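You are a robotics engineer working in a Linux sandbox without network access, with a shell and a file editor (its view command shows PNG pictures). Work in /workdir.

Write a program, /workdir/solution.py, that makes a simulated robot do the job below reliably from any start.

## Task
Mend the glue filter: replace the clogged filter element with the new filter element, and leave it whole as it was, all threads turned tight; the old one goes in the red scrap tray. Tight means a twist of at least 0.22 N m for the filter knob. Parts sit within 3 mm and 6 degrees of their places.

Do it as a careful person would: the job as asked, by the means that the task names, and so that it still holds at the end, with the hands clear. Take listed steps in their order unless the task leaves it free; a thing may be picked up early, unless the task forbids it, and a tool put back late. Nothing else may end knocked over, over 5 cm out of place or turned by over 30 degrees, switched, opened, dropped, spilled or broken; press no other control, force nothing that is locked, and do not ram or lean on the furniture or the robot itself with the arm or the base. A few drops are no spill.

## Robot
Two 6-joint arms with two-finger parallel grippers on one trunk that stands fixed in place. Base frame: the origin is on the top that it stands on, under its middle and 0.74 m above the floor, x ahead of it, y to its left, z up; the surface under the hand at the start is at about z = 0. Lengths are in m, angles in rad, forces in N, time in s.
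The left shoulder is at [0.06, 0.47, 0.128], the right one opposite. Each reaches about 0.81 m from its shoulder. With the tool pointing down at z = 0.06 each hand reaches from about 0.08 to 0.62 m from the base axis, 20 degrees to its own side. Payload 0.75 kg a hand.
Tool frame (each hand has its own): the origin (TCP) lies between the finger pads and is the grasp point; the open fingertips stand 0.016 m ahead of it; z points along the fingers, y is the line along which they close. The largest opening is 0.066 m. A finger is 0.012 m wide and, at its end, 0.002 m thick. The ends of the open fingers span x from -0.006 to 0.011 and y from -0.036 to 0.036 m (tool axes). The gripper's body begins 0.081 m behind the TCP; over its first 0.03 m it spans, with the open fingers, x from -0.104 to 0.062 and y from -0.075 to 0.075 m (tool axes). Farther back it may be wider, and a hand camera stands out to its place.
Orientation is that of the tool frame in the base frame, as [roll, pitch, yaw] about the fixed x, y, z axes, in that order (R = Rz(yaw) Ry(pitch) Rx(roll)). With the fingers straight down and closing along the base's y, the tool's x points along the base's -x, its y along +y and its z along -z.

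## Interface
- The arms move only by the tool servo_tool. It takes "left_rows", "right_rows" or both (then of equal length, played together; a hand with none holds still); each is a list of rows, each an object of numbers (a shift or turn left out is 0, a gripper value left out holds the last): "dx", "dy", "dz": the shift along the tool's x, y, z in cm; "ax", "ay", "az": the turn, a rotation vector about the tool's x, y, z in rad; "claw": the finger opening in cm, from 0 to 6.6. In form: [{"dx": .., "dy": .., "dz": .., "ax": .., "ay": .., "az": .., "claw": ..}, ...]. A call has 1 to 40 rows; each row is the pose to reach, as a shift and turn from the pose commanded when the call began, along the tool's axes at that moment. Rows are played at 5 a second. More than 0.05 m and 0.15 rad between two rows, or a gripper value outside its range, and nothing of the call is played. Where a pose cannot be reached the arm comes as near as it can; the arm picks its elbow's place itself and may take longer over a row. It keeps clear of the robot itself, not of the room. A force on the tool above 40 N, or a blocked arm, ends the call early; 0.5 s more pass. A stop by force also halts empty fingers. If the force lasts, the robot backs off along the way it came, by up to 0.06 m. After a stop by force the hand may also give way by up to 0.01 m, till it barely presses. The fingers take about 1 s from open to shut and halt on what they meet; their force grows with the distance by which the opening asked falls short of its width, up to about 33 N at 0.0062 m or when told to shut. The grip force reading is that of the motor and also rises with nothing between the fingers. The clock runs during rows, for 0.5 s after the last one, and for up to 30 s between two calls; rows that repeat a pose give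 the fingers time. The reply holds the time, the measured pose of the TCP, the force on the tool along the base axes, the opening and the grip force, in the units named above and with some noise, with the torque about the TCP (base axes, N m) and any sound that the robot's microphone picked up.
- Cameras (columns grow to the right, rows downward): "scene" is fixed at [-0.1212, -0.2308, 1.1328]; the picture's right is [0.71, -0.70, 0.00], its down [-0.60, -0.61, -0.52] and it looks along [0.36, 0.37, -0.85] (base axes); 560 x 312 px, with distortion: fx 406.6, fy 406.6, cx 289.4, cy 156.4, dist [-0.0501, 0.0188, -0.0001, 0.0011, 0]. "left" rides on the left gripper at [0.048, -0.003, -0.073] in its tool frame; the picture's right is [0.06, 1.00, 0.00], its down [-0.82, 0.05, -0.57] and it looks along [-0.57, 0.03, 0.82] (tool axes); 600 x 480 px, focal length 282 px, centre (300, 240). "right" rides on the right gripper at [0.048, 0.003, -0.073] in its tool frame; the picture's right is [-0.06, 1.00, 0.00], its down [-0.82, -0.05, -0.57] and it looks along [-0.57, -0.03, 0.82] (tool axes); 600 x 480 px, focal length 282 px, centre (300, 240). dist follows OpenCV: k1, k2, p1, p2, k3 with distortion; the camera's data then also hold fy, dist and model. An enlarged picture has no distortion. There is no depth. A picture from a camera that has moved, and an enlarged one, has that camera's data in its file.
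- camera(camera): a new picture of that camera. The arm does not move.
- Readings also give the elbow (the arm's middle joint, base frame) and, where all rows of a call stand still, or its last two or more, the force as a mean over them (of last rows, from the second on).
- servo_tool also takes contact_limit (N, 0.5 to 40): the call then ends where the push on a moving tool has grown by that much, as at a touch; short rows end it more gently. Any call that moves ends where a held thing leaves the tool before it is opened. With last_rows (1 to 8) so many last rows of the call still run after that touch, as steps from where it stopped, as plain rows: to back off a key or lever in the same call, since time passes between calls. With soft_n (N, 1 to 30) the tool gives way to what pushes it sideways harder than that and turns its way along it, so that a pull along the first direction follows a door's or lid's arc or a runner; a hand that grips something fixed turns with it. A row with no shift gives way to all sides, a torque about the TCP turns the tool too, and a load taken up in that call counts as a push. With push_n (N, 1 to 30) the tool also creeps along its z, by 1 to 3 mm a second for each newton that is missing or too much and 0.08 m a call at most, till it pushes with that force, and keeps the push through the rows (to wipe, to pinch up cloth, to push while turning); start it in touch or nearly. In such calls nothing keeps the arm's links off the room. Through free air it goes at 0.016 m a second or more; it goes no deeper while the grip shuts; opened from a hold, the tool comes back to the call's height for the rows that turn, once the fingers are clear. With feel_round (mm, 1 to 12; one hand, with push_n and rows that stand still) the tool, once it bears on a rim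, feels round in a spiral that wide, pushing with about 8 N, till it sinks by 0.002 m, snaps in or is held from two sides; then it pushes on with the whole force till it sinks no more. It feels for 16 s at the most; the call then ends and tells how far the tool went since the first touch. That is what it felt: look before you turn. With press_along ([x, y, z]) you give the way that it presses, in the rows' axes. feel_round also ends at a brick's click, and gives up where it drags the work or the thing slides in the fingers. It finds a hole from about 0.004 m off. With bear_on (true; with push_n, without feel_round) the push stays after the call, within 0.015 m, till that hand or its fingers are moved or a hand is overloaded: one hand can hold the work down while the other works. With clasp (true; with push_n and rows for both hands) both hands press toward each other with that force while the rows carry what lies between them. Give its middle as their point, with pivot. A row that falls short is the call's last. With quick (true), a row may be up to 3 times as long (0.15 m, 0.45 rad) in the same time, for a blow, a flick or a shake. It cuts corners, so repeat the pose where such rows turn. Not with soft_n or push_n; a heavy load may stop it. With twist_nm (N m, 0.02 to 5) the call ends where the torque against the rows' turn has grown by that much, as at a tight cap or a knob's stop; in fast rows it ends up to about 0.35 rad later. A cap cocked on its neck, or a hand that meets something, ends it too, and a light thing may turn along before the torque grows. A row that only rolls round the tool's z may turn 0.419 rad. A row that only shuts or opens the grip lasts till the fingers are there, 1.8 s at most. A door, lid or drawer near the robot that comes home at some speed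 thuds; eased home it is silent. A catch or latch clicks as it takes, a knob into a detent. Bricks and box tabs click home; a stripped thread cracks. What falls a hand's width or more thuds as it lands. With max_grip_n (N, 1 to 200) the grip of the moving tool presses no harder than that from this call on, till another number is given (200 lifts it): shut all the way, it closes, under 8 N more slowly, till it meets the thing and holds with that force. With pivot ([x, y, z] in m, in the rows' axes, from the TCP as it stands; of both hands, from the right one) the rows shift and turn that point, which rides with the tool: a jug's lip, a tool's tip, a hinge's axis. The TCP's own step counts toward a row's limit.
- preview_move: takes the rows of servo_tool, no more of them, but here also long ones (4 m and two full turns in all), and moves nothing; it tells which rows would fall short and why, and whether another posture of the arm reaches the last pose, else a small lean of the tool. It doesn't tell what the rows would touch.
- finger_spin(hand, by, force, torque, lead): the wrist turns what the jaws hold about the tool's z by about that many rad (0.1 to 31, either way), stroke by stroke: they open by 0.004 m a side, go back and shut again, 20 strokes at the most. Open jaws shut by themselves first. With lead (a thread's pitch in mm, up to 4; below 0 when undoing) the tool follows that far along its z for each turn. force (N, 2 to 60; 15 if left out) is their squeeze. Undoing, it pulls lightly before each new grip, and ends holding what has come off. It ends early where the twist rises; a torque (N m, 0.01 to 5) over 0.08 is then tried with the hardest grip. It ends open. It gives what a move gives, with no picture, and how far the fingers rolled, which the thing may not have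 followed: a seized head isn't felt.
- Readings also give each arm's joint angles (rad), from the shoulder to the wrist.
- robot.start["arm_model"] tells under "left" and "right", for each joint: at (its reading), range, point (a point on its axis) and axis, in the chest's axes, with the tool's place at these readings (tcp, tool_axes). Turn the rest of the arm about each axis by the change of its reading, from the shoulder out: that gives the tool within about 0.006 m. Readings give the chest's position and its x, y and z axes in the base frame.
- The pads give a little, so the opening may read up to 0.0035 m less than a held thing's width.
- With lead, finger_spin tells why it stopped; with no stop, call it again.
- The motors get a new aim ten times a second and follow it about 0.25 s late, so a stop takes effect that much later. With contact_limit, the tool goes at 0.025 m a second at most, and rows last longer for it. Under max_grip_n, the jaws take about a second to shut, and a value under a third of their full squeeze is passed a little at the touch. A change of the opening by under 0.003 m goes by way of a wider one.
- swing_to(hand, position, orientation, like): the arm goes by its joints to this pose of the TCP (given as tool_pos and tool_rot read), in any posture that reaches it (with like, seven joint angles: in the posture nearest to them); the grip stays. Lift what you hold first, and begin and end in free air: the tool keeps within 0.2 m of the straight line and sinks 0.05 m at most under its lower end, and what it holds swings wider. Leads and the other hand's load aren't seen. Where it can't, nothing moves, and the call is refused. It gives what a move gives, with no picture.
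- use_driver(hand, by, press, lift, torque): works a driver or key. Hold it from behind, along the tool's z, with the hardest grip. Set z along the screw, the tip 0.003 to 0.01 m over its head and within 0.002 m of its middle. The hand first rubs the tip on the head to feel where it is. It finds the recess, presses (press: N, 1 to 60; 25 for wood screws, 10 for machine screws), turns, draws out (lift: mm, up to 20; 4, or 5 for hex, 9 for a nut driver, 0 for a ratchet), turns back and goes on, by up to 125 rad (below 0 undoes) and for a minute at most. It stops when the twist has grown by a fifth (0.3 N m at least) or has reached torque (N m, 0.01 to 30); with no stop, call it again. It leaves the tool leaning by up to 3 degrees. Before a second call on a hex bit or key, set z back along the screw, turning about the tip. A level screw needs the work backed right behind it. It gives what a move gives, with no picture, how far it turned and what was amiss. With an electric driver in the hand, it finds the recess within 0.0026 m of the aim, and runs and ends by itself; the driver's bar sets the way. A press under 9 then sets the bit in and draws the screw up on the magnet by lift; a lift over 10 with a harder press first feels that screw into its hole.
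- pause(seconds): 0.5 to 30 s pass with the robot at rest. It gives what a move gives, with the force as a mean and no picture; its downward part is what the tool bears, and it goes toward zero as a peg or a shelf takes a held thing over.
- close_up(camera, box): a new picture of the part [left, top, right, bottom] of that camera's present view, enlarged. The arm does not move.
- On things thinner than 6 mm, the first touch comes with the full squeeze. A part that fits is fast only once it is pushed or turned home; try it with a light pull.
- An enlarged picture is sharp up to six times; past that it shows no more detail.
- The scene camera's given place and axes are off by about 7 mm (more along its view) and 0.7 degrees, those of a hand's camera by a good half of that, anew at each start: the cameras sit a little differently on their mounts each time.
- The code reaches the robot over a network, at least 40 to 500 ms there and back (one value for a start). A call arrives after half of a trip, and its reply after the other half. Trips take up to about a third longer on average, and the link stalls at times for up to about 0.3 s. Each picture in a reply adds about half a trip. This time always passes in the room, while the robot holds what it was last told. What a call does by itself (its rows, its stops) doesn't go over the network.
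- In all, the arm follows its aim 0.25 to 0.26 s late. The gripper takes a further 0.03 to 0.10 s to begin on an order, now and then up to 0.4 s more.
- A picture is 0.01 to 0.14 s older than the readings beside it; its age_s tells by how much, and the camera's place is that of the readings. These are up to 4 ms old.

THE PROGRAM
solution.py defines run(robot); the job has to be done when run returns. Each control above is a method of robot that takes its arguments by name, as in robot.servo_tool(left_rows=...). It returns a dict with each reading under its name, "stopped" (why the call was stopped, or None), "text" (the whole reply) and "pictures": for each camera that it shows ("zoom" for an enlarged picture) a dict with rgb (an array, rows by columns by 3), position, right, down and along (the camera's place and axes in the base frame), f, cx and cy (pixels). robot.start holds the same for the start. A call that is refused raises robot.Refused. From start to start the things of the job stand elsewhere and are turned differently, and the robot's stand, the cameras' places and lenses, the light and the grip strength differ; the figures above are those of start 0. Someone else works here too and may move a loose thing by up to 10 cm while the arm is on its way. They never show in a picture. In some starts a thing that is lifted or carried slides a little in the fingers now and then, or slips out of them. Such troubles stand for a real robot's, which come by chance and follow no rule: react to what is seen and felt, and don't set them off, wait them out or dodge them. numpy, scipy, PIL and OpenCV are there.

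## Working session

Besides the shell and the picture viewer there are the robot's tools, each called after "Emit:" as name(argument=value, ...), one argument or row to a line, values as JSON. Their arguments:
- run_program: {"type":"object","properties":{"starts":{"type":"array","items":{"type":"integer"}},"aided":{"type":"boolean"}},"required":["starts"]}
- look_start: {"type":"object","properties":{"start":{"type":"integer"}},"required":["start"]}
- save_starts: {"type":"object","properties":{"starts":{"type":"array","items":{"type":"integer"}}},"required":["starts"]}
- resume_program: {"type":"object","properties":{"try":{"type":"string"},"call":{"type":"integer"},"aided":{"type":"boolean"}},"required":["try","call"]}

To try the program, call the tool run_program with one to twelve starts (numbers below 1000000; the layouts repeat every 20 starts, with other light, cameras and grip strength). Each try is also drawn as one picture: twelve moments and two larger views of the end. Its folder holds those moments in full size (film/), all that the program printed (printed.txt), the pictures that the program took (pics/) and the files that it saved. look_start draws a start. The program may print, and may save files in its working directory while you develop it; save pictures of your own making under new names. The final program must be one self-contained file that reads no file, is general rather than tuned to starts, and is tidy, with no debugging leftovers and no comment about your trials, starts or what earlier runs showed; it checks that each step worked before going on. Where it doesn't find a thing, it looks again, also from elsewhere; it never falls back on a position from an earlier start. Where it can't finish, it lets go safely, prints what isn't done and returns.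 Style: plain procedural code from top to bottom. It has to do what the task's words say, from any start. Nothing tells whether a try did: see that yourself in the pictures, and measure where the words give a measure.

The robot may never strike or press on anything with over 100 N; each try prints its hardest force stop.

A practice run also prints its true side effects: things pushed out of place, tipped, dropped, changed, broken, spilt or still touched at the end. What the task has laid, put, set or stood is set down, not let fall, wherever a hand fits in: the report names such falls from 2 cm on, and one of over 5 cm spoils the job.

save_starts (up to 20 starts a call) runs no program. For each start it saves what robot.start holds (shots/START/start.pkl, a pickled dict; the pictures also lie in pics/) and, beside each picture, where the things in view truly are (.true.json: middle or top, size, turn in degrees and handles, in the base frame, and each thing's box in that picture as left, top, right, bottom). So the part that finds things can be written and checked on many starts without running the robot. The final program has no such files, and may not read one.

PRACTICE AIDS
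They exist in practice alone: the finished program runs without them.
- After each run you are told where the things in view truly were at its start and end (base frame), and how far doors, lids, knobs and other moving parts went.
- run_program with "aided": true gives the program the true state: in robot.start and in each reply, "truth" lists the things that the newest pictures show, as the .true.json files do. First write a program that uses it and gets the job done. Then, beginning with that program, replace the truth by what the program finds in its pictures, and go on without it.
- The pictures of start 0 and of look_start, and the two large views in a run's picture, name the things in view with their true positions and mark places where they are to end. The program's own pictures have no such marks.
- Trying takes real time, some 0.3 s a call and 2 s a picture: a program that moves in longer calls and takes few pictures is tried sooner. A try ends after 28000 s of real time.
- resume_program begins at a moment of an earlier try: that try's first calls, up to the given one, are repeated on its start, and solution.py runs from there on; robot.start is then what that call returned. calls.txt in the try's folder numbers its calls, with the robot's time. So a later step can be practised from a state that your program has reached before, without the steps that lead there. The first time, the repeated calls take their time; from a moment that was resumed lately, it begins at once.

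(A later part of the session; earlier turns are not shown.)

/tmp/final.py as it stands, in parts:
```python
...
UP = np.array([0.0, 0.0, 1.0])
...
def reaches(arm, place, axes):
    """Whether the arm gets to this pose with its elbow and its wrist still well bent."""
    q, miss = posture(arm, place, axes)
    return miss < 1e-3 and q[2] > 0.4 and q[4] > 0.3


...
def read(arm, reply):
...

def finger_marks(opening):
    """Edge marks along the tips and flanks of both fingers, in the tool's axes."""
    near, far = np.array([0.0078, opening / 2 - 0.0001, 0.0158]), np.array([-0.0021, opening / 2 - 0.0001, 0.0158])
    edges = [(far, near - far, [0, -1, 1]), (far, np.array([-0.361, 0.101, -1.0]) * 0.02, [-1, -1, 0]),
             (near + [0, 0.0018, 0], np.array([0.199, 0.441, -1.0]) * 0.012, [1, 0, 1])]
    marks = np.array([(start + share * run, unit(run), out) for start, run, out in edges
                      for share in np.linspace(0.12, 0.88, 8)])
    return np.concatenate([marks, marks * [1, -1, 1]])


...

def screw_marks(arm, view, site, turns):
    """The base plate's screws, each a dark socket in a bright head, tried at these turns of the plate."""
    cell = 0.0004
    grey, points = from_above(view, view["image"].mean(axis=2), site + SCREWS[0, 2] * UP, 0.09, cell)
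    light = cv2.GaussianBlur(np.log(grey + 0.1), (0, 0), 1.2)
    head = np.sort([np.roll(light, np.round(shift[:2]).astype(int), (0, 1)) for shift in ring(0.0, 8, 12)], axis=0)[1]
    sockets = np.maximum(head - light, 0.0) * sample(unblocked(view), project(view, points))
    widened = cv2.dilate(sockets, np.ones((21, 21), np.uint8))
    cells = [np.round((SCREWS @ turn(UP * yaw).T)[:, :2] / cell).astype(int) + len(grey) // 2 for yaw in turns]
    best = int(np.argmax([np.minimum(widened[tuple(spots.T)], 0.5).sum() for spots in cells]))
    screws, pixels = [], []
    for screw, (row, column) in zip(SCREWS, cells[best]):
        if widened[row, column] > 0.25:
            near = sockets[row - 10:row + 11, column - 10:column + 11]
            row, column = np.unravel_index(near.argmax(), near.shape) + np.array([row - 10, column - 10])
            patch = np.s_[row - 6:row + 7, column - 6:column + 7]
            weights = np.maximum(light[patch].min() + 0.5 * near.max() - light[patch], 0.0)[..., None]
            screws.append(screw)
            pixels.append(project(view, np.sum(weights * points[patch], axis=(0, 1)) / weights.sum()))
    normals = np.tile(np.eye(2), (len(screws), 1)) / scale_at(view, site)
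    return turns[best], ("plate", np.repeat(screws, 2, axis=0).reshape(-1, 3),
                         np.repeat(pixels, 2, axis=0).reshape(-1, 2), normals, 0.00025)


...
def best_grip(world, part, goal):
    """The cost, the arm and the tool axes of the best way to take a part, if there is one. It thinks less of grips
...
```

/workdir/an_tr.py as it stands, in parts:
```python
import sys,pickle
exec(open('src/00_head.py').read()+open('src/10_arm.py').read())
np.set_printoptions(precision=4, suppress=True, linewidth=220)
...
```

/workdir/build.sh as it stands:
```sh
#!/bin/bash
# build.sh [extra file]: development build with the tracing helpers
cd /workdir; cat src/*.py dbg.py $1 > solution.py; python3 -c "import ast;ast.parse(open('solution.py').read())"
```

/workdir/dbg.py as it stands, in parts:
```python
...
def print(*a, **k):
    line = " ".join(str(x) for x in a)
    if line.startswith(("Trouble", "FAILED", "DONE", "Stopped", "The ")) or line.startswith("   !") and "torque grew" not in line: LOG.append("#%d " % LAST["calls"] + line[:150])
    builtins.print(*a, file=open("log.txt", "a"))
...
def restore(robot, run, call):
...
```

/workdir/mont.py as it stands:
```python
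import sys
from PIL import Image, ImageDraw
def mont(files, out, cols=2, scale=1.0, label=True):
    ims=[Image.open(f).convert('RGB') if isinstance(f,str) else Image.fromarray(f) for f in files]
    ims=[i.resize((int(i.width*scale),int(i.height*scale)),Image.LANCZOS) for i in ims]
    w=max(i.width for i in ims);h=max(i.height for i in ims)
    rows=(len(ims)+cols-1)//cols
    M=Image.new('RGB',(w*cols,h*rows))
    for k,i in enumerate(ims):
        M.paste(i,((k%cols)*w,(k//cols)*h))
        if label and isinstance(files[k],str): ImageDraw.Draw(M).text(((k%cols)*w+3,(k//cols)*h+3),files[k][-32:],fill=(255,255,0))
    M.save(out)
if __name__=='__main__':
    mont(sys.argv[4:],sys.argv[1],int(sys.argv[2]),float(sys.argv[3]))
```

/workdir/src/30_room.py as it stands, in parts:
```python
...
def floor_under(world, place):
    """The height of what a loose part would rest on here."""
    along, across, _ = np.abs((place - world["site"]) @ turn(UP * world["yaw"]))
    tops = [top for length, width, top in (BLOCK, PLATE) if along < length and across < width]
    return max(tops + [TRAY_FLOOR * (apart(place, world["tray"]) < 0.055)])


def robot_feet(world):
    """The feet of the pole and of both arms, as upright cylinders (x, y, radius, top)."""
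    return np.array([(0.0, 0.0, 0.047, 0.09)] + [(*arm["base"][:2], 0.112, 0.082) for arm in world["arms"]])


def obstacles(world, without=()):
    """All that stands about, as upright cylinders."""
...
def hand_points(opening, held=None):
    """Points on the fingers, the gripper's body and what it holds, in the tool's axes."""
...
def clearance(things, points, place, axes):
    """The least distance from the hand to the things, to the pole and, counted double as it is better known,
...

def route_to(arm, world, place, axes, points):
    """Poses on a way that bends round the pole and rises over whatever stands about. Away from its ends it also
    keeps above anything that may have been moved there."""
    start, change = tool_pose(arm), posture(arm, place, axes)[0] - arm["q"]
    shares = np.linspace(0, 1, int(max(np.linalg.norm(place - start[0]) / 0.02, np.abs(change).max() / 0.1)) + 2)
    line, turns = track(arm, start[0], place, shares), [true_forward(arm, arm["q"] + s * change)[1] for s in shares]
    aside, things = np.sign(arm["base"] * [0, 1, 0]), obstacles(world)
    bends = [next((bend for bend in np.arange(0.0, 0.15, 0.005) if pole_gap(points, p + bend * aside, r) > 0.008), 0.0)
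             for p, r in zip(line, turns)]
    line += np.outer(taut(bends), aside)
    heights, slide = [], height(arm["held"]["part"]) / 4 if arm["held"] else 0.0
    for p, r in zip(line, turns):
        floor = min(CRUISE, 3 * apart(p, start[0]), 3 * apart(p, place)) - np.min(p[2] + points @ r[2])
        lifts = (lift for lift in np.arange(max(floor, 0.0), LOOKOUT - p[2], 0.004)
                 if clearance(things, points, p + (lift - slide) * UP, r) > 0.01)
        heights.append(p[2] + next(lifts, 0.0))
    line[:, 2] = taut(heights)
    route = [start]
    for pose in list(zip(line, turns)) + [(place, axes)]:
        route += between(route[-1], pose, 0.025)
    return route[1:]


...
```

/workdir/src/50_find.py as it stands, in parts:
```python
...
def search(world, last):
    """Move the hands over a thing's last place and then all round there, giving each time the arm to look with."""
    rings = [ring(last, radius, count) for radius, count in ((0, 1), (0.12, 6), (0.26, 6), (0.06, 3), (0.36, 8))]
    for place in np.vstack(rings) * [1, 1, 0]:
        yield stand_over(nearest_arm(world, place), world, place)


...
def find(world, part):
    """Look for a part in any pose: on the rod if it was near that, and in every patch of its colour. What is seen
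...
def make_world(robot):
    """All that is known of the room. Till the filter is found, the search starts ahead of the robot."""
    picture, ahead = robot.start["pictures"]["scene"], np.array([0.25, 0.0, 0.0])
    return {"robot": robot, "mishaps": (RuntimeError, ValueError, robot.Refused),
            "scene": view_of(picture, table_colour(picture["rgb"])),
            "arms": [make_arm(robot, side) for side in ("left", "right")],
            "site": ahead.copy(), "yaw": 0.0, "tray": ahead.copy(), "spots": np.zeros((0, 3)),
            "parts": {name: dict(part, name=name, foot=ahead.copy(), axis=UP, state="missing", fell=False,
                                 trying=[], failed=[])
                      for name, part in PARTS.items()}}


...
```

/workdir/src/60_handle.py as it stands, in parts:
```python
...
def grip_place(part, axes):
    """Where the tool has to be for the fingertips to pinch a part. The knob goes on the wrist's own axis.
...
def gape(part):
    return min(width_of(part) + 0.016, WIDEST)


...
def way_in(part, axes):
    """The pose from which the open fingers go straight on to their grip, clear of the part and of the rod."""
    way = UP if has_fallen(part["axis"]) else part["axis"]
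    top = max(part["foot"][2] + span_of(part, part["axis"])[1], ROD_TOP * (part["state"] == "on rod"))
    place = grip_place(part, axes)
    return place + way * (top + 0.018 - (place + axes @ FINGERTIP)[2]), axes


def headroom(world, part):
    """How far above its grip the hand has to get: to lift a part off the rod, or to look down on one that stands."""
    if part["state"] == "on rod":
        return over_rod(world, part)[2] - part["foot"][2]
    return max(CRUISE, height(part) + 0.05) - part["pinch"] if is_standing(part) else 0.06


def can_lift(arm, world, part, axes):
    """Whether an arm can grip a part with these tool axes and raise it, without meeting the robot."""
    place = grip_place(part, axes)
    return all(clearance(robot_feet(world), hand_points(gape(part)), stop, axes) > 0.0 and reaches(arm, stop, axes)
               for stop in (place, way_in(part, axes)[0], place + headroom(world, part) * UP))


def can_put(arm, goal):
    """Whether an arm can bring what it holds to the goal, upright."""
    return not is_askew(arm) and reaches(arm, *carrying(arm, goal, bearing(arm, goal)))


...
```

```bash
cd /workdir && python3 - <<'E'
import re
def sub(p,a,b,n=1):
    s=open(p).read(); assert s.count(a)==n,(p,a,s.count(a)); open(p,'w').write(s.replace(a,b))
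def infunc(p,name,a,b):
    s=open(p).read(); i=s.index('def %s('%name); j=s.find('\n\n\n',i); j=len(s) if j<0 else j
    body=s[i:j]; doc=re.search(r'""".*?"""',body,re.S)
    keep=doc.group(0) if doc else None
    if keep: body=body.replace(keep,'@@DOC@@')
    body=re.sub(r'\b%s\b'%a,b,body)
    if keep: body=body.replace('@@DOC@@',keep)
    open(p,'w').write(s[:i]+body+s[j:])
infunc('src/10_arm.py','follow','run','gone')
infunc('src/20_vision.py','fit','reaches','widths')
infunc('src/30_room.py','route_to','lift','rise'); infunc('src/30_room.py','route_to','lifts','rises')
infunc('src/40_calib.py','finger_marks','run','span')
sub('src/40_calib.py','screw_marks(arm, view','screw_marks(view',2)
sub('src/50_find.py','(RuntimeError, ValueError, robot.Refused)','(RuntimeError, ValueError, cv2.error, robot.Refused)')
E
python3 final.py /tmp/final.py; python3 t_unused.py /tmp/final.py; ./build.sh; cat lib.py | head -20
cat > t_map.py <<'E'
from lib import *
import builtins, sys; print=builtins.print
class R0: start={}
w=restore(R0(),'052_start153',217); part=w['parts']['gasket']; print(w['site'])
for x in (0.035,0.05,0.06,0.07,0.085):
    out=[]
    for y in (-0.07,-0.05,-0.035,-0.02,0,0.02,0.035,0.05,0.07):
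        if np.hypot(x,y)<0.058: out.append('   -  '); continue
        part.update(foot=np.array([x,y,0.0]),axis=UP,state='on table')
        c,a,ax=best_grip(w,part,None); out.append('%5.1f%s'%(c,a['side'][0] if a else ' '))
    print(x,*out)
E
time python3 t_map.py
```

```text
1908 lines; long: []
unused top: ['run']
get_ready unused {'place'}
keys once: ['down', 'along', 'arm_model', 'at', 'point', 'tool_axes', '_tool_rot', '_tool_pos', '_gripper_width', 'dx', 'dy', 'dz', 'ax', 'ay', 'az', 'claw', '_rows', 'text', 'max_grip_n', 'cx', 'cy', 'fy', 'ij', 'left', '_moment', 'fell']
import glob
exec("".join(open(f).read() for f in sorted(glob.glob('/workdir/src/*.py')))+open('/workdir/dbg.py').read())
from mont import mont
class Fake:
    def __init__(s,i): s.start=pickle.load(open(f'/workdir/shots/{i}/start.pkl','rb'))
def draw(view,part,foot,axis,im=None,reach=0.0008):
    im=np.clip(view['image']*170,0,255).astype(np.uint8).copy() if im is None else im
    m=outline(view,part,foot,axis)
    if len(m):
        for u in project(view,foot+m[:,0]): cv2.circle(im,tuple(np.round(u*16).astype(int).tolist()),14,(255,255,0),-1,cv2.LINE_AA,4)
        f,px,n=find_edges(view,m,foot,colour_of(part),reach)
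        for u in px: cv2.circle(im,tuple(np.round(u*16).astype(int).tolist()),14,(255,0,255),-1,cv2.LINE_AA,4)
    return im
def load(run):
    d=pickle.load(open(glob.glob(f'/workdir/runs/{run}/trace.pkl')[0],'rb'))
    for p in d['pics']: p['rgb']=cv2.imdecode(p['rgb'],1)
    return d
def arms_of(run):
    F=Fake(0); n=int(run.split('start')[1]); import json
    if not os.path.exists(f'/workdir/shots/{n}'): return load(run)['arms']
[0.1472 0.0194 0.    ]
0.035   3.0r   4.0r    -      -      -      -      -     3.5l   2.7l
0.05   2.7r   3.0l   4.5l    -      -      -     9.7r   3.8l   3.2l
0.06   2.9r   3.0l   4.4l  10.1l  20.2l  14.8l   8.1r   5.2l   3.3l
0.07   3.0l   3.9l   6.1l  10.3l  16.1l  17.0l  12.3l   7.4l   5.4l
0.085   1.8l   6.3r   8.0l  10.6l  16.4l  17.6l  16.0l  11.7l   5.2l
real	0m4.270s
user	0m3.450s
sys	0m0.096s
```

```bash
cd /workdir && cat > t_map2.py <<'E'
from lib import *
import builtins, sys; print=builtins.print
class R0: start={}
run,call,name=sys.argv[1],int(sys.argv[2]),sys.argv[3]
w=restore(R0(),run,call); part=w['parts'][name]; print(w['site'])
for x in (0.035,0.06,0.085,0.11,0.15,0.19,0.215):
    out=[]
    for y in np.arange(-0.08,0.125,0.025):
        p=np.array([x,y,0.0]); p[2]=floor_under(w,p)
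        if np.hypot(x,y)<0.058 or p[2]>0.03 : out.append('     -     '); continue
        part.update(foot=p,axis=UP,state='on table')
        c,a,ax=best_grip(w,part,None)
        if a is None: out.append('    none   '); continue
        pts=hand_points(gape(part)); body=pts[pts[:,2]<-0.04]; th=obstacles(w,[name])
        out.append('%4.1f%3d%3d%s'%(c,1000*clearance(th,body,grip_place(part,ax),ax),1000*clearance(th,body,*way_in(part,ax)),a['side'][0]))
    print('%.3f'%x,*out)
E
python3 t_map2.py 052_start153 217 gasket; python3 t_map2.py 050_start178 300 washer
```

```text
[0.1472 0.0194 0.    ]
0.035  2.4 20 24r  3.5 19 22r      -           -           -           -       2.7 12 15l  2.0 13 15l  1.1 15 19l
0.060  2.5 16 21r  3.2  4  9l  5.7  6  7r 17.9-24-24l 14.8-17-17l  6.8  0  4l  3.3 12 13l  2.2  6 10l  1.2 22 28l
0.085  1.3  7 11l  5.6  9 11r  8.0 -2 -2l 15.6-12-12r 17.6-21-26l 13.9-17-12l  5.2 -1 -1l  1.7 10 15r  1.4 21 21r
0.110  1.1 10 20l  3.0  5 12l  8.7 -7 -5l 15.4 -4 -4l 18.1-24-34l 10.2 -3 -3r  6.2  1 11l  4.2 18 18l  2.1  4  4l
0.150  1.2 15 15l  5.4  7  8r  5.8 -1  3l      -           -           -       6.5  5 15l  6.9 -2 -2l  2.4 14 14l
0.190  1.4 12 12l  1.9  3  3l  4.7  2  7l  5.2  3  8l  8.8 -1  3l  5.5  3  8r  4.6  3  7l  4.2 15 15l  2.3 17 17l
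0.215  0.7 23 26l  1.0 14 14l  2.9 20 20l  3.5  9 13l  3.0 13 13l  3.4  8 13l  2.7 22 22l  0.9 16 16l  0.6 28 29l
[0.1488 0.018  0.    ]
0.035  2.4 20 23r  3.7 19 21r      -           -           -           -       2.7 11 14l  2.0 13 15l  1.2 15 18l
0.060  2.3 15 21r  3.8  5  8r  6.5  0  0r 18.2-25-25l 17.4-23-23l  9.6 -7 -7l  3.9  5 11l  2.2  6 10l  0.8 19 20l
0.085  1.3  6  9l  5.8  0  5r  9.9 -7 -4r 15.1-20-20l 15.4-20-20r 13.0-16-16l  5.8  0  9l  3.0 10 17l  1.4 19 19l
0.110  1.2  7  8l  3.3  3 11l  8.3  1  8r 15.3-21-13l 18.9-20-17r 11.9 -7 -3l  5.8  0  4l  5.2  5 17l  2.2 16 27l
0.150  1.7  3  3l  6.2  3  6r  9.2 -6 -1r      -           -           -       7.1  6 12l  6.6 -2 10l  2.9 13 20l
0.190  2.8 25 25r  4.1  4 19r  6.3  0  0l  8.4 -6 -6l 11.1-11 -9r  7.9  4 12l  5.9  0  5l  5.6 14 14l  2.5  9  9l
0.215  1.2 14 14l  1.4  7  7l  3.6  8  8l  5.1  4 13l  4.6 18 18l  4.9 15 15l  3.2 11 11l  1.9  6  6l  0.8 18 18l
```

```bash
cd /workdir && python3 - <<'E'
p='src/60_handle.py'; s=open(p).read()
old=s[s.index('def can_lift'):s.index('def can_put')]
new='''def can_lift(arm, world, part, axes):
    """Whether an arm can grip a part with these tool axes and raise it. The fingers may come close to things,
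    but not to the robot, and the gripper's body has to keep off everything."""
    place, points = grip_place(part, axes), hand_points(gape(part))
    pairs = (robot_feet(world), points), (obstacles(world, [part["name"]]), points[points[:, 2] < -0.04])
    return all(min(clearance(*pair, stop, axes) for pair in pairs) > 0.0 and reaches(arm, stop, axes)
               for stop in (place, way_in(part, axes)[0], place + headroom(world, part) * UP))


'''
open(p,'w').write(s.replace(old,new))
E
python3 t_map2.py 052_start153 217 gasket; python3 t_map2.py 050_start178 300 washer; cat t_plan2.py | head -40
```

```text
[0.1472 0.0194 0.    ]
0.035  2.4 20 24r  3.5 19 22r      -           -           -           -       2.7 12 15l  2.0 13 15l  1.1 15 19l
0.060  2.5 16 21r  3.2  4  9l  5.7  6  7r     none        none     6.8  0  4l  3.3 12 13l  2.2  6 10l  1.2 22 28l
0.085  1.3  7 11l  5.6  9 11r     none        none        none        none     7.8  2  6l  1.7 10 15r  1.4 21 21r
0.110  1.1 10 20l  3.0  5 12l 10.1  5  8l     none        none        none     6.2  1 11l  4.2 18 18l  2.1  4  4l
0.150  1.2 15 15l  5.4  7  8r  7.7  3 15r      -           -           -       6.5  5 15l  7.0  9  9l  2.4 14 14l
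0.190  1.4 12 12l  1.9  3  3l  4.7  2  7l  5.2  3  8l 10.1  7 12l  5.5  3  8r  4.6  3  7l  4.2 15 15l  2.3 17 17l
0.215  0.7 23 26l  1.0 14 14l  2.9 20 20l  3.5  9 13l  3.0 13 13l  3.4  8 13l  2.7 22 22l  0.9 16 16l  0.6 28 29l
[0.1488 0.018  0.    ]
0.035  2.4 20 23r  3.7 19 21r      -           -           -           -       2.7 11 14l  2.0 13 15l  1.2 15 18l
0.060  2.3 15 21r  3.8  5  8r     none        none        none        none     3.9  5 11l  2.2  6 10l  0.8 19 20l
0.085  1.3  6  9l  5.8  0  5r     none        none        none        none     5.8  0  9l  3.0 10 17l  1.4 19 19l
0.110  1.2  7  8l  3.3  3 11l  8.3  1  8r     none        none    12.2  1 11l  6.4  1  8l  5.2  5 17l  2.2 16 27l
0.150  1.7  3  3l  6.2  3  6r  9.5  2 12r      -           -           -       7.1  6 12l  7.4 15 22l  2.9 13 20l
0.190  2.8 25 25r  4.1  4 19r  7.0 10 16r  8.5  3  3l 12.9 12 12r  7.9  4 12l  6.5 10 19l  5.6 14 14l  2.5  9  9l
0.215  1.2 14 14l  1.4  7  7l  3.6  8  8l  5.1  4 13l  4.6 18 18l  4.9 15 15l  3.2 11 11l  1.9  6  6l  0.8 18 18l
from t_plan import *
import lib, t_plan, time, collections
t_plan.VERB=len(sys.argv)>5
rng=np.random.default_rng(int(sys.argv[3])); name=sys.argv[2]
run,call={'10':('033_start38',144),'5':('033_start29',153),'15':('033_start37',244)}[sys.argv[1]]
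res=collections.Counter(); GAP=[1,0]
_f=lib.follow
def fol(arm,path,claw=None,free=True,**o):
    P=hand_points(arm['opening'],arm['held'])
    for q in path:
        pose=true_forward(arm,q)[:2]; GAP[0]=min(GAP[0],pole_gap(P,*pose)); GAP[1]=max(GAP[1],overreach(arm,P,*pose))
    return _f(arm,path,claw,free,**o)
lib.follow=fol
only=[int(x) for x in sys.argv[5:]]
for k in range(int(sys.argv[4])):
    w=world_of(run,call); h=w['parts'][name]
    yaw=rng.uniform(0,2*np.pi); ax=level(yaw) if not os.environ.get('DOWN') else -UP; r=radius_of(h)
    while True:
        mid=w['site']+rng.uniform(0.08,0.3)*level(rng.uniform(0,2*np.pi))+r*UP
        T=obstacles(w,[name]); sx=1 if sys.argv[1]!='5' else -1
        if (-0.1<mid[0]<0.3 if sx>0 else -0.1<mid[0]<0.2) and all(np.min(np.linalg.norm(T[:,:2]-(mid+s*ax*height(h)/2)[:2],axis=1)-T[:,2])>r*0.8 for s in (-0.6,0,0.6)): break
    if only and k not in only: continue
    mid[2]=r if ax[2]==0 else height(h)/2; h.update(foot=mid-ax*height(h)/2,axis=ax,state='on table'); STEP[0]=0; stage='choose'; t=time.time(); GAP[:]=1,0; spot=np.zeros(3); lean=room=0
    try:
        n=0; room=1
        while not is_standing(h):
            n+=1; stage='choose%d'%n
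            if n>3: raise RuntimeError('loop')
            arm,axes=choose_grip(w,h,None); room=min(room,clearance(obstacles(w,[name]),hand_points(gape(h)),grip_place(h,axes),axes))
            make_way(arm,w); stage='in'
            travel(arm,w,*way_in(h,axes),gape(h)); move(arm,grip_place(h,axes),axes); note_hold(arm,h,h['foot'],h['axis'])
            move(arm,tool_pose(arm)[0]+0.06*UP); stage='spot'
            spot,heading=free_spot(arm,w); stage='look'
            travel(arm,w,*looking_past(arm,spot,heading)); stage='down'
            travel(arm,w,*carrying(arm,spot+0.02*UP,heading)); move(arm,*carrying(arm,spot,heading))
            lean=np.degrees(np.arctan2(arm['held']['axis'][0],-arm['held']['axis'][2]))
            if arm['held']['tilt']<1: h.update(foot=spot,axis=UP,state='on table')
            else: h.update(zip(('foot','axis'),held_pose(arm)),state='on table')
            arm['held']=None
            move(arm,tool_pose(arm)[0]+(0.3*height(h)+0.018)*UP)
```

```bash
cd /workdir && ./build.sh
```

```text
(no output)
```

Emit:
run_program(
  starts=[154,155,156,157,158,159,143,144,125,129,163,133],
  aided=true,
)

```text
start 154: the program ran to its end; ended at 950 s after 408 calls; force stops 0; side effects: none; picture: runs/055_start154/film.png
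truly, at the start (base frame, m): new filter element middle [0.291, 0.023, 0.03], turned 38.0 degrees; filter housing middle [0.148, 0.02, 0.087], turned -90.0 degrees; fibre washer middle [0.148, 0.02, 0.141], turned -90.0 degrees; filter knob middle [0.148, 0.02, 0.155], turned -90.0 degrees; red scrap tray top [0.248, 0.3, 0.004], turned -90.0 degrees; red scrap tray middle [0.248, 0.3, 0.018], turned -90.0 degrees; leaflet middle [0.486, 0.009, 0.133], turned -95.0 degrees
truly, at the end (base frame, m): filter housing middle [0.148, 0.019, 0.087], turned -91.0 degrees; filter knob middle [0.148, 0.02, 0.155], turned 170.0 degrees; clogged filter element middle [0.244, 0.299, 0.034], turned -54.0 degrees; red scrap tray top [0.248, 0.3, 0.004], turned -90.0 degrees; red scrap tray middle [0.248, 0.3, 0.018], turned -90.0 degrees
#407 The filter has its new element and is tight; the old one is in the tray.

start 155: the program ran to its end; ended at 903 s after 389 calls; force stops 0; side effects: none; picture: runs/055_start155/film.png
truly, at the start (base frame, m): new filter element middle [0.292, -0.32, 0.03], turned -49.0 degrees; filter housing middle [0.148, 0.02, 0.087], turned -90.0 degrees; filter knob middle [0.148, 0.02, 0.155], turned -90.0 degrees; red scrap tray top [0.248, 0.3, 0.004], turned -90.0 degrees; leaflet middle [0.48, 0.144, 0.133], turned -105.0 degrees; red scrap tray middle [0.248, 0.3, 0.018], turned -90.0 degrees
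truly, at the end (base frame, m): filter housing middle [0.149, 0.02, 0.087], turned -90.0 degrees; filter knob middle [0.148, 0.02, 0.155], turned 171.0 degrees; clogged filter element middle [0.247, 0.3, 0.034], turned -55.0 degrees; red scrap tray top [0.248, 0.3, 0.004], turned -90.0 degrees; red scrap tray middle [0.248, 0.3, 0.018], turned -90.0 degrees; leaflet middle [0.48, 0.144, 0.133], turned -105.0 degrees
#388 The filter has its new element and is tight; the old one is in the tray.

start 156: the program ran to its end; ended at 917 s after 420 calls; force stops 0; side effects: none; picture: runs/055_start156/film.png
truly, at the start (base frame, m): new filter element middle [0.129, -0.149, 0.03], turned -164.0 degrees; filter housing middle [0.148, 0.02, 0.087], turned -90.0 degrees; filter knob middle [0.148, 0.02, 0.155], turned -90.0 degrees; red scrap tray top [0.248, 0.3, 0.004], turned -90.0 degrees; red scrap tray middle [0.248, 0.3, 0.018], turned -90.0 degrees; leaflet middle [0.433, -0.033, 0.133], turned -92.0 degrees
truly, at the end (base frame, m): filter housing middle [0.149, 0.019, 0.087], turned -90.0 degrees; filter knob middle [0.148, 0.02, 0.155], turned 158.0 degrees; clogged filter element middle [0.244, 0.299, 0.034], turned -53.0 degrees; red scrap tray top [0.248, 0.3, 0.004], turned -90.0 degrees; red scrap tray middle [0.248, 0.3, 0.018], turned -90.0 degrees
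#419 The filter has its new element and is tight; the old one is in the tray.

start 157: the program ran to its end; ended at 953 s after 439 calls; force stops 0; side effects: none; picture: runs/055_start157/film.png
truly, at the start (base frame, m): new filter element middle [0.09, -0.184, 0.03], turned -88.0 degrees; filter housing middle [0.148, -0.03, 0.087], turned -90.0 degrees; filter knob middle [0.148, -0.03, 0.155], turned -90.0 degrees; red scrap tray top [0.248, 0.25, 0.004], turned -90.0 degrees; leaflet middle [0.393, -0.114, 0.133], turned -99.0 degrees; red scrap tray middle [0.248, 0.25, 0.018], turned -90.0 degrees
truly, at the end (base frame, m): filter housing middle [0.148, -0.031, 0.087], turned -90.0 degrees; filter knob middle [0.148, -0.03, 0.155], turned 171.0 degrees; clogged filter element middle [0.245, 0.247, 0.034], turned -57.0 degrees; red scrap tray middle [0.248, 0.25, 0.018], turned -90.0 degrees; leaflet middle [0.393, -0.114, 0.133], turned -99.0 degrees
#438 The filter has its new element and is tight; the old one is in the tray.

start 158: the program ran to its end; ended at 917 s after 419 calls; force stops 0; side effects: none; picture: runs/055_start158/film.png
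truly, at the start (base frame, m): new filter element middle [0.168, -0.152, 0.03], turned -47.0 degrees; filter housing middle [0.148, 0.02, 0.087], turned -90.0 degrees; filter knob middle [0.148, 0.02, 0.155], turned -90.0 degrees; red scrap tray top [0.248, 0.3, 0.004], turned -90.0 degrees; red scrap tray middle [0.248, 0.3, 0.018], turned -90.0 degrees; leaflet middle [0.44, 0.04, 0.133], turned -87.0 degrees
truly, at the end (base frame, m): filter housing middle [0.149, 0.02, 0.087], turned -90.0 degrees; filter knob middle [0.148, 0.02, 0.155], turned 119.0 degrees; clogged filter element middle [0.243, 0.3, 0.034], turned -53.0 degrees; red scrap tray top [0.248, 0.3, 0.004], turned -90.0 degrees; red scrap tray middle [0.248, 0.3, 0.018], turned -90.0 degrees
#418 The filter has its new element and is tight; the old one is in the tray.

start 159: the program ran to its end; ended at 882 s after 456 calls; force stops 0; side effects: none; picture: runs/055_start159/film.png
truly, at the start (base frame, m): new filter element middle [0.287, 0.016, 0.03], turned 85.0 degrees; filter housing middle [0.148, 0.02, 0.087], turned -90.0 degrees; filter knob middle [0.148, 0.02, 0.155], turned -90.0 degrees; red scrap tray top [0.248, 0.3, 0.004], turned -90.0 degrees; red scrap tray middle [0.248, 0.3, 0.018], turned -90.0 degrees; leaflet middle [0.501, 0.083, 0.133], turned -88.0 degrees
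truly, at the end (base frame, m): filter housing middle [0.149, 0.02, 0.087], turned -90.0 degrees; filter knob middle [0.148, 0.02, 0.155], turned 149.0 degrees; clogged filter element middle [0.246, 0.298, 0.034], turned -52.0 degrees; red scrap tray middle [0.248, 0.3, 0.018], turned -90.0 degrees
#455 The filter has its new element and is tight; the old one is in the tray.

start 143: the program ran to its end; ended at 902 s after 430 calls; force stops 0; side effects: none; picture: runs/055_start143/film.png
truly, at the start (base frame, m): new filter element middle [0.263, 0.131, 0.03], turned -152.0 degrees; filter housing middle [0.148, 0.07, 0.087], turned -90.0 degrees; filter knob middle [0.148, 0.07, 0.155], turned -90.0 degrees; red scrap tray top [0.248, 0.35, 0.004], turned -90.0 degrees; red scrap tray middle [0.248, 0.35, 0.018], turned -90.0 degrees; leaflet middle [0.465, 0.161, 0.133], turned -100.0 degrees
truly, at the end (base frame, m): filter housing middle [0.148, 0.07, 0.087], turned 24.0 degrees; filter knob middle [0.148, 0.07, 0.155], turned 179.0 degrees; clogged filter element middle [0.247, 0.352, 0.034], turned -47.0 degrees; red scrap tray top [0.248, 0.35, 0.004], turned -90.0 degrees; red scrap tray middle [0.248, 0.35, 0.018], turned -90.0 degrees; leaflet middle [0.465, 0.161, 0.133], turned -100.0 degrees
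#429 The filter has its new element and is tight; the old one is in the tray.

start 144: the program ran to its end; ended at 1246 s after 559 calls; force stops 0; side effects: none; picture: runs/055_start144/film.png
truly, at the start (base frame, m): new filter element middle [0.252, 0.031, 0.03], turned -153.0 degrees; filter housing middle [0.148, 0.02, 0.087], turned -90.0 degrees; filter knob middle [0.148, 0.02, 0.155], turned -90.0 degrees; red scrap tray top [0.248, 0.3, 0.004], turned -90.0 degrees; red scrap tray middle [0.248, 0.3, 0.018], turned -90.0 degrees; leaflet middle [0.412, -0.014, 0.133], turned -89.0 degrees
truly, at the end (base frame, m): filter housing middle [0.148, 0.019, 0.087], turned -90.0 degrees; filter knob middle [0.148, 0.02, 0.155], turned 66.0 degrees; clogged filter element middle [0.25, 0.296, 0.034], turned -52.0 degrees; red scrap tray top [0.248, 0.3, 0.004], turned -90.0 degrees; red scrap tray middle [0.248, 0.3, 0.018], turned -90.0 degrees
#165 Trouble: the knob does not come off
#558 The filter has its new element and is tight; the old one is in the tray.

start 125: the program ran to its end; ended at 924 s after 476 calls; force stops 0; side effects: none; picture: runs/055_start125/film.png
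truly, at the start (base frame, m): new filter element middle [0.218, 0.114, 0.03], turned 170.0 degrees; filter housing middle [0.102, 0.03, 0.087], turned 90.0 degrees; filter knob middle [0.102, 0.03, 0.155], turned 90.0 degrees; red scrap tray top [0.002, -0.25, 0.004], turned 90.0 degrees; red scrap tray middle [0.002, -0.25, 0.018], turned 90.0 degrees
truly, at the end (base frame, m): filter housing middle [0.102, 0.031, 0.087], turned 20.0 degrees; fibre washer middle [0.102, 0.03, 0.141], turned 136.0 degrees; filter knob middle [0.102, 0.03, 0.155], turned 56.0 degrees; clogged filter element middle [0.0, -0.239, 0.034], turned 111.0 degrees; red scrap tray top [0.002, -0.25, 0.004], turned 90.0 degrees
#173    ! left 331.9 stopped in row 8 (left hand): the force on the tool changed by as much as was asked; the commanded pose now lies on the row's line, as
#474 The filter has its new element and is tight; the old one is in the tray.

start 129: the program ran to its end; ended at 885 s after 469 calls; force stops 0; side effects: none; picture: runs/055_start129/film.png
truly, at the start (base frame, m): new filter element middle [0.238, 0.086, 0.03], turned 150.0 degrees; filter housing middle [0.102, 0.03, 0.087], turned 90.0 degrees; filter knob middle [0.102, 0.03, 0.155], turned 90.0 degrees; red scrap tray top [0.002, -0.25, 0.004], turned 90.0 degrees; red scrap tray middle [0.002, -0.25, 0.018], turned 90.0 degrees
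truly, at the end (base frame, m): filter housing middle [0.102, 0.03, 0.087], turned 20.0 degrees; fibre washer middle [0.101, 0.03, 0.141], turned 89.0 degrees; filter knob middle [0.102, 0.03, 0.155], turned -97.0 degrees; clogged filter element middle [-0.005, -0.244, 0.034], turned 110.0 degrees; red scrap tray top [0.002, -0.25, 0.004], turned 90.0 degrees
#468 The filter has its new element and is tight; the old one is in the tray.

start 163: the program ran to its end; ended at 871 s after 389 calls; force stops 0; side effects: none; picture: runs/055_start163/film.png
truly, at the start (base frame, m): new filter element middle [0.263, 0.131, 0.03], turned -152.0 degrees; filter housing middle [0.148, 0.07, 0.087], turned -90.0 degrees; filter knob middle [0.148, 0.07, 0.155], turned -90.0 degrees; red scrap tray top [0.248, 0.35, 0.004], turned -90.0 degrees; red scrap tray middle [0.248, 0.35, 0.018], turned -90.0 degrees; leaflet middle [0.465, 0.161, 0.133], turned -100.0 degrees
truly, at the end (base frame, m): filter housing middle [0.149, 0.071, 0.087], turned 23.0 degrees; filter knob middle [0.148, 0.07, 0.155], turned 172.0 degrees; clogged filter element middle [0.247, 0.349, 0.034], turned -47.0 degrees; red scrap tray top [0.248, 0.35, 0.004], turned -90.0 degrees; red scrap tray middle [0.248, 0.35, 0.018], turned -90.0 degrees; leaflet middle [0.465, 0.161, 0.133], turned -100.0 degrees
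#388 The filter has its new element and is tight; the old one is in the tray.

start 133: the program ran to its end; ended at 929 s after 434 calls; force stops 0; side effects: none; picture: runs/055_start133/film.png
truly, at the start (base frame, m): new filter element middle [0.245, 0.086, 0.03], turned 99.0 degrees; filter housing middle [0.148, 0.02, 0.087], turned -90.0 degrees; filter knob middle [0.148, 0.02, 0.155], turned -90.0 degrees; red scrap tray top [0.248, 0.3, 0.004], turned -90.0 degrees; red scrap tray middle [0.248, 0.3, 0.018], turned -90.0 degrees
truly, at the end (base frame, m): filter housing middle [0.148, 0.02, 0.087], turned -91.0 degrees; filter knob middle [0.148, 0.02, 0.155], turned 74.0 degrees; clogged filter element middle [0.238, 0.296, 0.034], turned -52.0 degrees; red scrap tray top [0.248, 0.3, 0.004], turned -90.0 degrees; red scrap tray middle [0.248, 0.3, 0.018], turned -90.0 degrees
#189    ! left 441.4 stopped in row 6 (left hand): the force on the tool changed by as much as was asked; the commanded pose now lies on the row's line, as
#433 The filter has its new element and is tight; the old one is in the tray.
```

```bash
cd /workdir && grep -v "guess\|stock" runs/055_start144/log.txt | sed -n '10,34p' | cut -c1-170; echo ...; grep -v "guess\|stock" runs/055_start144/log.txt | grep -B7 -A26 "does not come" | cut -c1-190
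```

```text
== ready: call 52
  see #54 knob on rod foot [154.2  20.6 142.1] moved [ 0.2  0.1 -0.9] tilt [-0. -0.] share 1.00 TRUE [0.148, 0.02, 0.155] foot [0.143, 0.166] tilt 0
   hover left t 162.5 miss [-0.3 -1.5 27.5] deg [-0.  -0.3  0.2] F [0.8, -0.9, -1.4]
   down left t 165.3 miss [-0.7 -1.  -1.1] deg [-0.1 -0.   0.2] F [-0.5, -0.5, -0.2]
   settled left t 165.3 miss [-0.7 -1.  -1.1] deg [-0.1 -0.   0.2] F [-0.5, -0.5, -0.2]
range -2.80433 2.80433
   regrip left t 170.1 miss [ 0.5 -1.2 -0.2] deg [ 0.1 -0.   0. ] F [-1.2, 3.8, -1.0]
twisted left t 176.3 p [154.7  19.1 171.8] tilt [0.03 0.06] w 34.7 g 33.0 F [1.2, 0.1, -2.6] M [0.23, 0.4, -0.05] 
   regrip left t 184.3 miss [ 0.8 -1.1 -0. ] deg [-0.1 -0.1 -0. ] F [-0.5, 1.8, -0.8]
twisted left t 190.8 p [154.6  19.1 173.1] tilt [ 0.08 -0.06] w 34.0 g 33.2 F [-0.1, -1.1, -0.2] M [0.1, 0.24, -0.06] 
   regrip left t 198.5 miss [ 1.1 -1.3 -0. ] deg [-0.1 -0.1 -0. ] F [-0.7, 2.2, -1.6]
twisted left t 205.5 p [154.5  19.4 174.2] tilt [ 0.03 -0.05] w 34.0 g 32.3 F [1.0, 0.1, -3.6] M [0.16, 0.35, -0.01] 
   regrip left t 213.5 miss [ 1.1 -1.1  0.1] deg [-0.1 -0.2 -0. ] F [0.7, -1.1, -0.8]
twisted left t 220.0 p [154.7  19.4 175.4] tilt [ 0.24 -0.09] w 34.7 g 33.2 F [0.5, -2.8, -0.1] M [0.22, 0.4, -0.04] 
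   regrip left t 227.2 miss [ 1.2 -1.1  0.2] deg [-0.2 -0.4 -0. ] F [0.2, -1.1, -1.2]
twisted left t 233.4 p [154.8  19.  176.3] tilt [ 0.3  -0.15] w 34.3 g 32.7 F [0.9, -2.2, -2.4] M [0.22, 0.38, -0.03] 
   regrip left t 240.7 miss [ 1.1 -1.1 -0.1] deg [-0.2 -0.4 -0. ] F [0.9, -2.0, 0.5]
twisted left t 247.9 p [154.4  19.5 177.5] tilt [ 0.42 -0.12] w 33.8 g 33.2 F [0.2, -1.8, 0.0] M [0.24, 0.21, 0.0] 
rise -0.0 left t 249.9 p [154.4  19.5 177.5] tilt [ 0.41 -0.12] w 33.8 g 32.7 F [-1.1, 0.0, -5.6] M [-0.18, 0.03, 0.04] 
   regrip left t 257.1 miss [ 0.6 -0.9 -0.4] deg [-0.3 -0.4  0. ] F [0.7, -2.5, 0.7]
twisted left t 263.4 p [154.6  19.7 178.9] tilt [ 0.51 -0.13] w 34.7 g 32.9 F [-1.0, 3.4, -0.7] M [-0.07, 0.0, 0.03] 
rise 0.4 left t 265.7 p [154.7  19.5 179.3] tilt [ 0.51 -0.13] w 34.7 g 33.8 F [0.5, -3.9, 0.3] M [0.1, 0.06, 0.01] 
   regrip left t 273.1 miss [ 0.8 -0.9  0.7] deg [-0.2 -0.5 -0. ] F [-1.3, 1.3, -1.4]
twisted left t 279.5 p [154.4  19.6 180.3] tilt [ 0.75 -0.17] w 34.5 g 33.2 F [1.5, -3.3, 1.2] M [0.11, -0.01, 0.0] 
rise 1.4 left t 281.6 p [154.4  19.8 181.7] tilt [ 0.75 -0.05] w 34.5 g 32.6 F [-0.6, 0.6, -4.2] M [-0.18, -0.02, 0.0] 
...
rise 0.7 left t 351.4 p [154.9  21.9 181.5] tilt [0.66 0.02] w 33.8 g 33.0 F [1.2, -1.3, -1.2] M [-0.02, 0.05, -0.01] 
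   regrip left t 358.6 miss [1.2 1.4 3. ] deg [-0.1 -0.5 -0. ] F [0.4, -0.5, -1.4]
twisted left t 367.4 p [154.6  20.2 179.8] tilt [ 0.38 -0.17] w 34.7 g 33.4 F [-0.4, -0.6, -0.9] M [0.12, 0.0, 0.0] 
rise 0.5 left t 369.5 p [154.5  20.2 180.3] tilt [ 0.48 -0.25] w 34.7 g 32.7 F [-0.9, 1.0, -2.0] M [-0.15, 0.01, 0.01] 
   regrip left t 377.0 miss [0.6 0.1 0.8] deg [-0.2 -0.5  0. ] F [0.5, -2.8, 0.8]
twisted left t 383.4 p [154.3  20.5 181.3] tilt [ 0.63 -0.15] w 34.7 g 33.0 F [0.7, -0.9, -0.4] M [0.09, -0.03, 0.01] 
rise 1.9 left t 385.5 p [154.3  20.8 183.2] tilt [ 0.69 -0.04] w 34.7 g 33.3 F [0.6, 0.0, -3.5] M [-0.14, -0.01, -0.01] 
Trouble: the knob does not come off
  see #170 knob missing foot [154.1  20.2 149.8] moved [ 0.1 -0.3 -0.2] tilt [0.1 0.2] share 1.00 TRUE [0.148, 0.02, 0.162] foot [0.151, 0.174] tilt 0
  see #172 knob on rod foot [154.2  20.5 150.5] moved [ 0.2 -0.   0.7] tilt [-0.1 -0. ] share 0.86 TRUE [0.148, 0.02, 0.162] foot [0.151, 0.174] tilt 0
   hover left t 401.8 miss [ 0.  -0.6 27. ] deg [ 0.  -0.1 -0. ] F [0.4, -0.1, -1.6]
   down left t 405.4 miss [-0.3 -0.  -1. ] deg [0.  0.1 0.1] F [-0.8, 2.2, -1.8]
   settled left t 405.4 miss [-0.3 -0.  -1. ] deg [0.  0.1 0.1] F [-0.8, 2.2, -1.8]
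range -2.80433 2.80433
   regrip left t 411.4 miss [0.8 0.1 0. ] deg [-0.   0.1  0. ] F [-0.2, -0.5, -0.2]
twisted left t 418.0 p [155.   20.5 178.2] tilt [0.13 0.04] w 33.8 g 33.1 F [-0.5, 2.2, -0.4] M [-0.09, -0.03, 0.01] 
rise 1.9 left t 420.2 p [154.4  21.1 180. ] tilt [0.26 0.25] w 33.8 g 33.2 F [0.7, -0.8, -0.6] M [0.08, 0.04, 0.01] 
   regrip left t 427.6 miss [0.6 1.1 1.5] deg [ 0.3 -0.3 -0. ] F [0.3, -2.3, 1.1]
twisted left t 433.8 p [155.   21.2 182.1] tilt [0.44 0.17] w 34.3 g 33.2 F [0.8, -1.3, 0.9] M [-0.04, -0.04, -0.04] 
rise 0.2 left t 436.0 p [155.   21.9 182.2] tilt [0.4  0.29] w 34.3 g 33.1 F [0.6, -3.2, 0.1] M [0.07, 0.03, 0.03] 
   regrip left t 443.9 miss [0.8 1.5 2.3] deg [ 0.3 -0.4 -0. ] F [0.7, -0.9, -1.0]
twisted left t 453.0 p [154.6  20.2 180.3] tilt [ 0.36 -0.29] w 34.7 g 33.1 F [0.3, 0.9, -1.5] M [-0.06, -0.03, 0.02] 
rise 1.5 left t 455.1 p [154.6  20.7 181.8] tilt [ 0.35 -0.29] w 34.7 g 32.7 F [-0.5, 0.3, -1.2] M [0.02, 0.05, -0.03] 
   regrip left t 462.6 miss [0.2 0.2 3.1] deg [-0.4 -0.3 -0. ] F [-1.5, 3.0, -1.4]
twisted left t 471.7 p [154.6  20.  179.7] tilt [0.26 0.14] w 34.5 g 32.7 F [0.0, -1.3, 0.4] M [0.16, 0.0, 0.02] 
rise 3.7 left t 473.8 p [155.1  19.3 183.4] tilt [ 0.34 -0.11] w 34.5 g 32.9 F [0.4, -3.1, -0.3] M [0.12, 0.09, 0.03] 
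  see #208 knob held foot [154.2  19.9 155.2] moved [ 0.2 -0.6  0.5] tilt [0.  0.3] share 1.00 TRUE [0.148, 0.019, 0.168] foot [0.156, 0.18] tilt 0
  hold [-0.4  1.1 28.2] [-0.2 -0.3]
lifted left t 476.6 p [155.1  20.1 192.7] tilt [0.3  0.01] w 34.5 g 33.7 F [0.6, 0.6, -1.0] M [0.11, 0.06, 0.01] 
  see #212 knob held foot [129.3 171.3 119.4] moved [-0.7 -0.8  0. ] tilt [0.4 0.1] share 1.00 TRUE [0.123, 0.171, 0.132] foot [0.121, 0.144] tilt 0
  hold [-1.   0.2 28.2] [-0.3  0.1]
  bare 981 981 0
   brought down left t 494.1 miss [ 0.9  1.  -0.6] deg [-0.1  0.  -0.3] F [1.1, -1.8, -1.1]
  see #217 knob on table foot [123.4 202.8  -0.4] moved [-0.6  0.6 -0.4] tilt [ 0. -0.] share 0.99 TRUE [0.118, 0.202, 0.012] foot [0.0, 0.023] tilt 0
```

```bash
cd /workdir && for r in runs/05[0125]_*; do echo -n "$(basename $r | cut -c10-): "; grep "^rise" $r/log.txt | sed 's/^rise \([^ ]*\).*F \[[^,]*,[^,]*, \([^]]*\)\].*/\1(\2)/' | tr '\n' ' ' | cut -c1-150; echo; done | grep -v '^$' | paste - - | cut -c1-230
```

```text
170: 0.1(-5.7) 2.8(2.1) 	171: 0.0(-5.1) 1.3(-1.7) 3.3(0.0) 
172: -0.1(-4.6) 4.2(1.1) 	173: -0.0(-9.8) 4.7(1.7) 
174: -0.1(-2.7) 3.5(0.0) 	175: 0.0(-2.0) 3.3(-1.9) 
176: 0.1(-11.6) 2.0(-2.1) 	177: -0.0(-2.7) 1.5(-1.2) 0.4(-0.1) 3.6(0.1) 
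178: 0.1(-4.4) 2.8(-2.1) 	179: 0.1(-7.1) 4.6(0.0) 
180: 0.0(-8.9) 3.9(-1.6) 	181: 0.1(-0.1) 3.1(1.9) 
182: -0.0(-4.4) 1.2(-2.5) 3.9(1.4) 	183: 0.1(-13.3) 2.2(-1.4) 
184: -0.2(-7.8) 3.3(0.5) 	185: -0.0(-2.8) 0.1(-13.2) 3.2(-1.7) 
186: -0.0(-5.5) 2.4(-0.7) 	187: -0.0(-0.6) 4.3(0.4) 
188: -0.0(-10.5) 5.2(2.5) 	189: -0.0(-1.2) 3.7(0.5) 
190: -0.0(-12.2) 3.2(2.3) 	191: -0.2(-4.9) 5.5(0.0) 
150: -0.0(-1.8) 2.8(-2.9) 	151: 0.1(-0.2) 1.4(-0.7) 2.3(0.4) 
152: 0.1(-6.9) 3.8(0.0) 	153: -0.0(-3.0) 2.8(0.4) 
192: 0.0(-3.9) 4.5(1.3) 	193: 0.1(-6.6) 2.7(-2.7) 
194: 0.0(-9.1) 1.2(-2.7) 2.6(-3.3) 	195: 0.0(-3.2) 4.4(-0.3) 
196: -0.0(-7.5) 4.4(1.8) 	197: -0.0(-5.3) 5.6(-1.7) 
198: -0.0(-11.2) 0.6(-2.5) 0.7(-2.3) 4.9(2.1) 	199: -0.0(-3.0) 4.0(-2.4) 
125: -0.0(0.1) 0.0(-6.8) 3.3(1.3) 	129: 0.1(-5.6) 3.4(0.6) 
133: -0.0(-7.8) 1.5(1.9) 3.9(1.0) 	143: 0.1(-11.8) 2.6(-0.3) 
144: -0.0(-5.6) 0.4(0.3) 1.4(-4.2) 0.6(1.4) 0.6(-2.0) 0.3(0.4) 0.7(-1.2) 0.5(-2.0) 1.9(-3.5) 1.9(-0.6) 0.2(0.1) 1.5(-1.2) 3.7(-0.3) 	154: 0.0(-0.4) 3.9(-3.8) 
155: 0.0(-4.8) 2.7(-0.6) 	156: -0.0(-5.4) 2.7(-2.8) 
157: 0.1(0.7) 2.6(-2.2) 	158: -0.0(-6.6) 2.4(1.6) 
159: 0.1(-8.1) 4.2(-1.3) 	163: 0.0(-9.5) 3.0(-1.0) 
```

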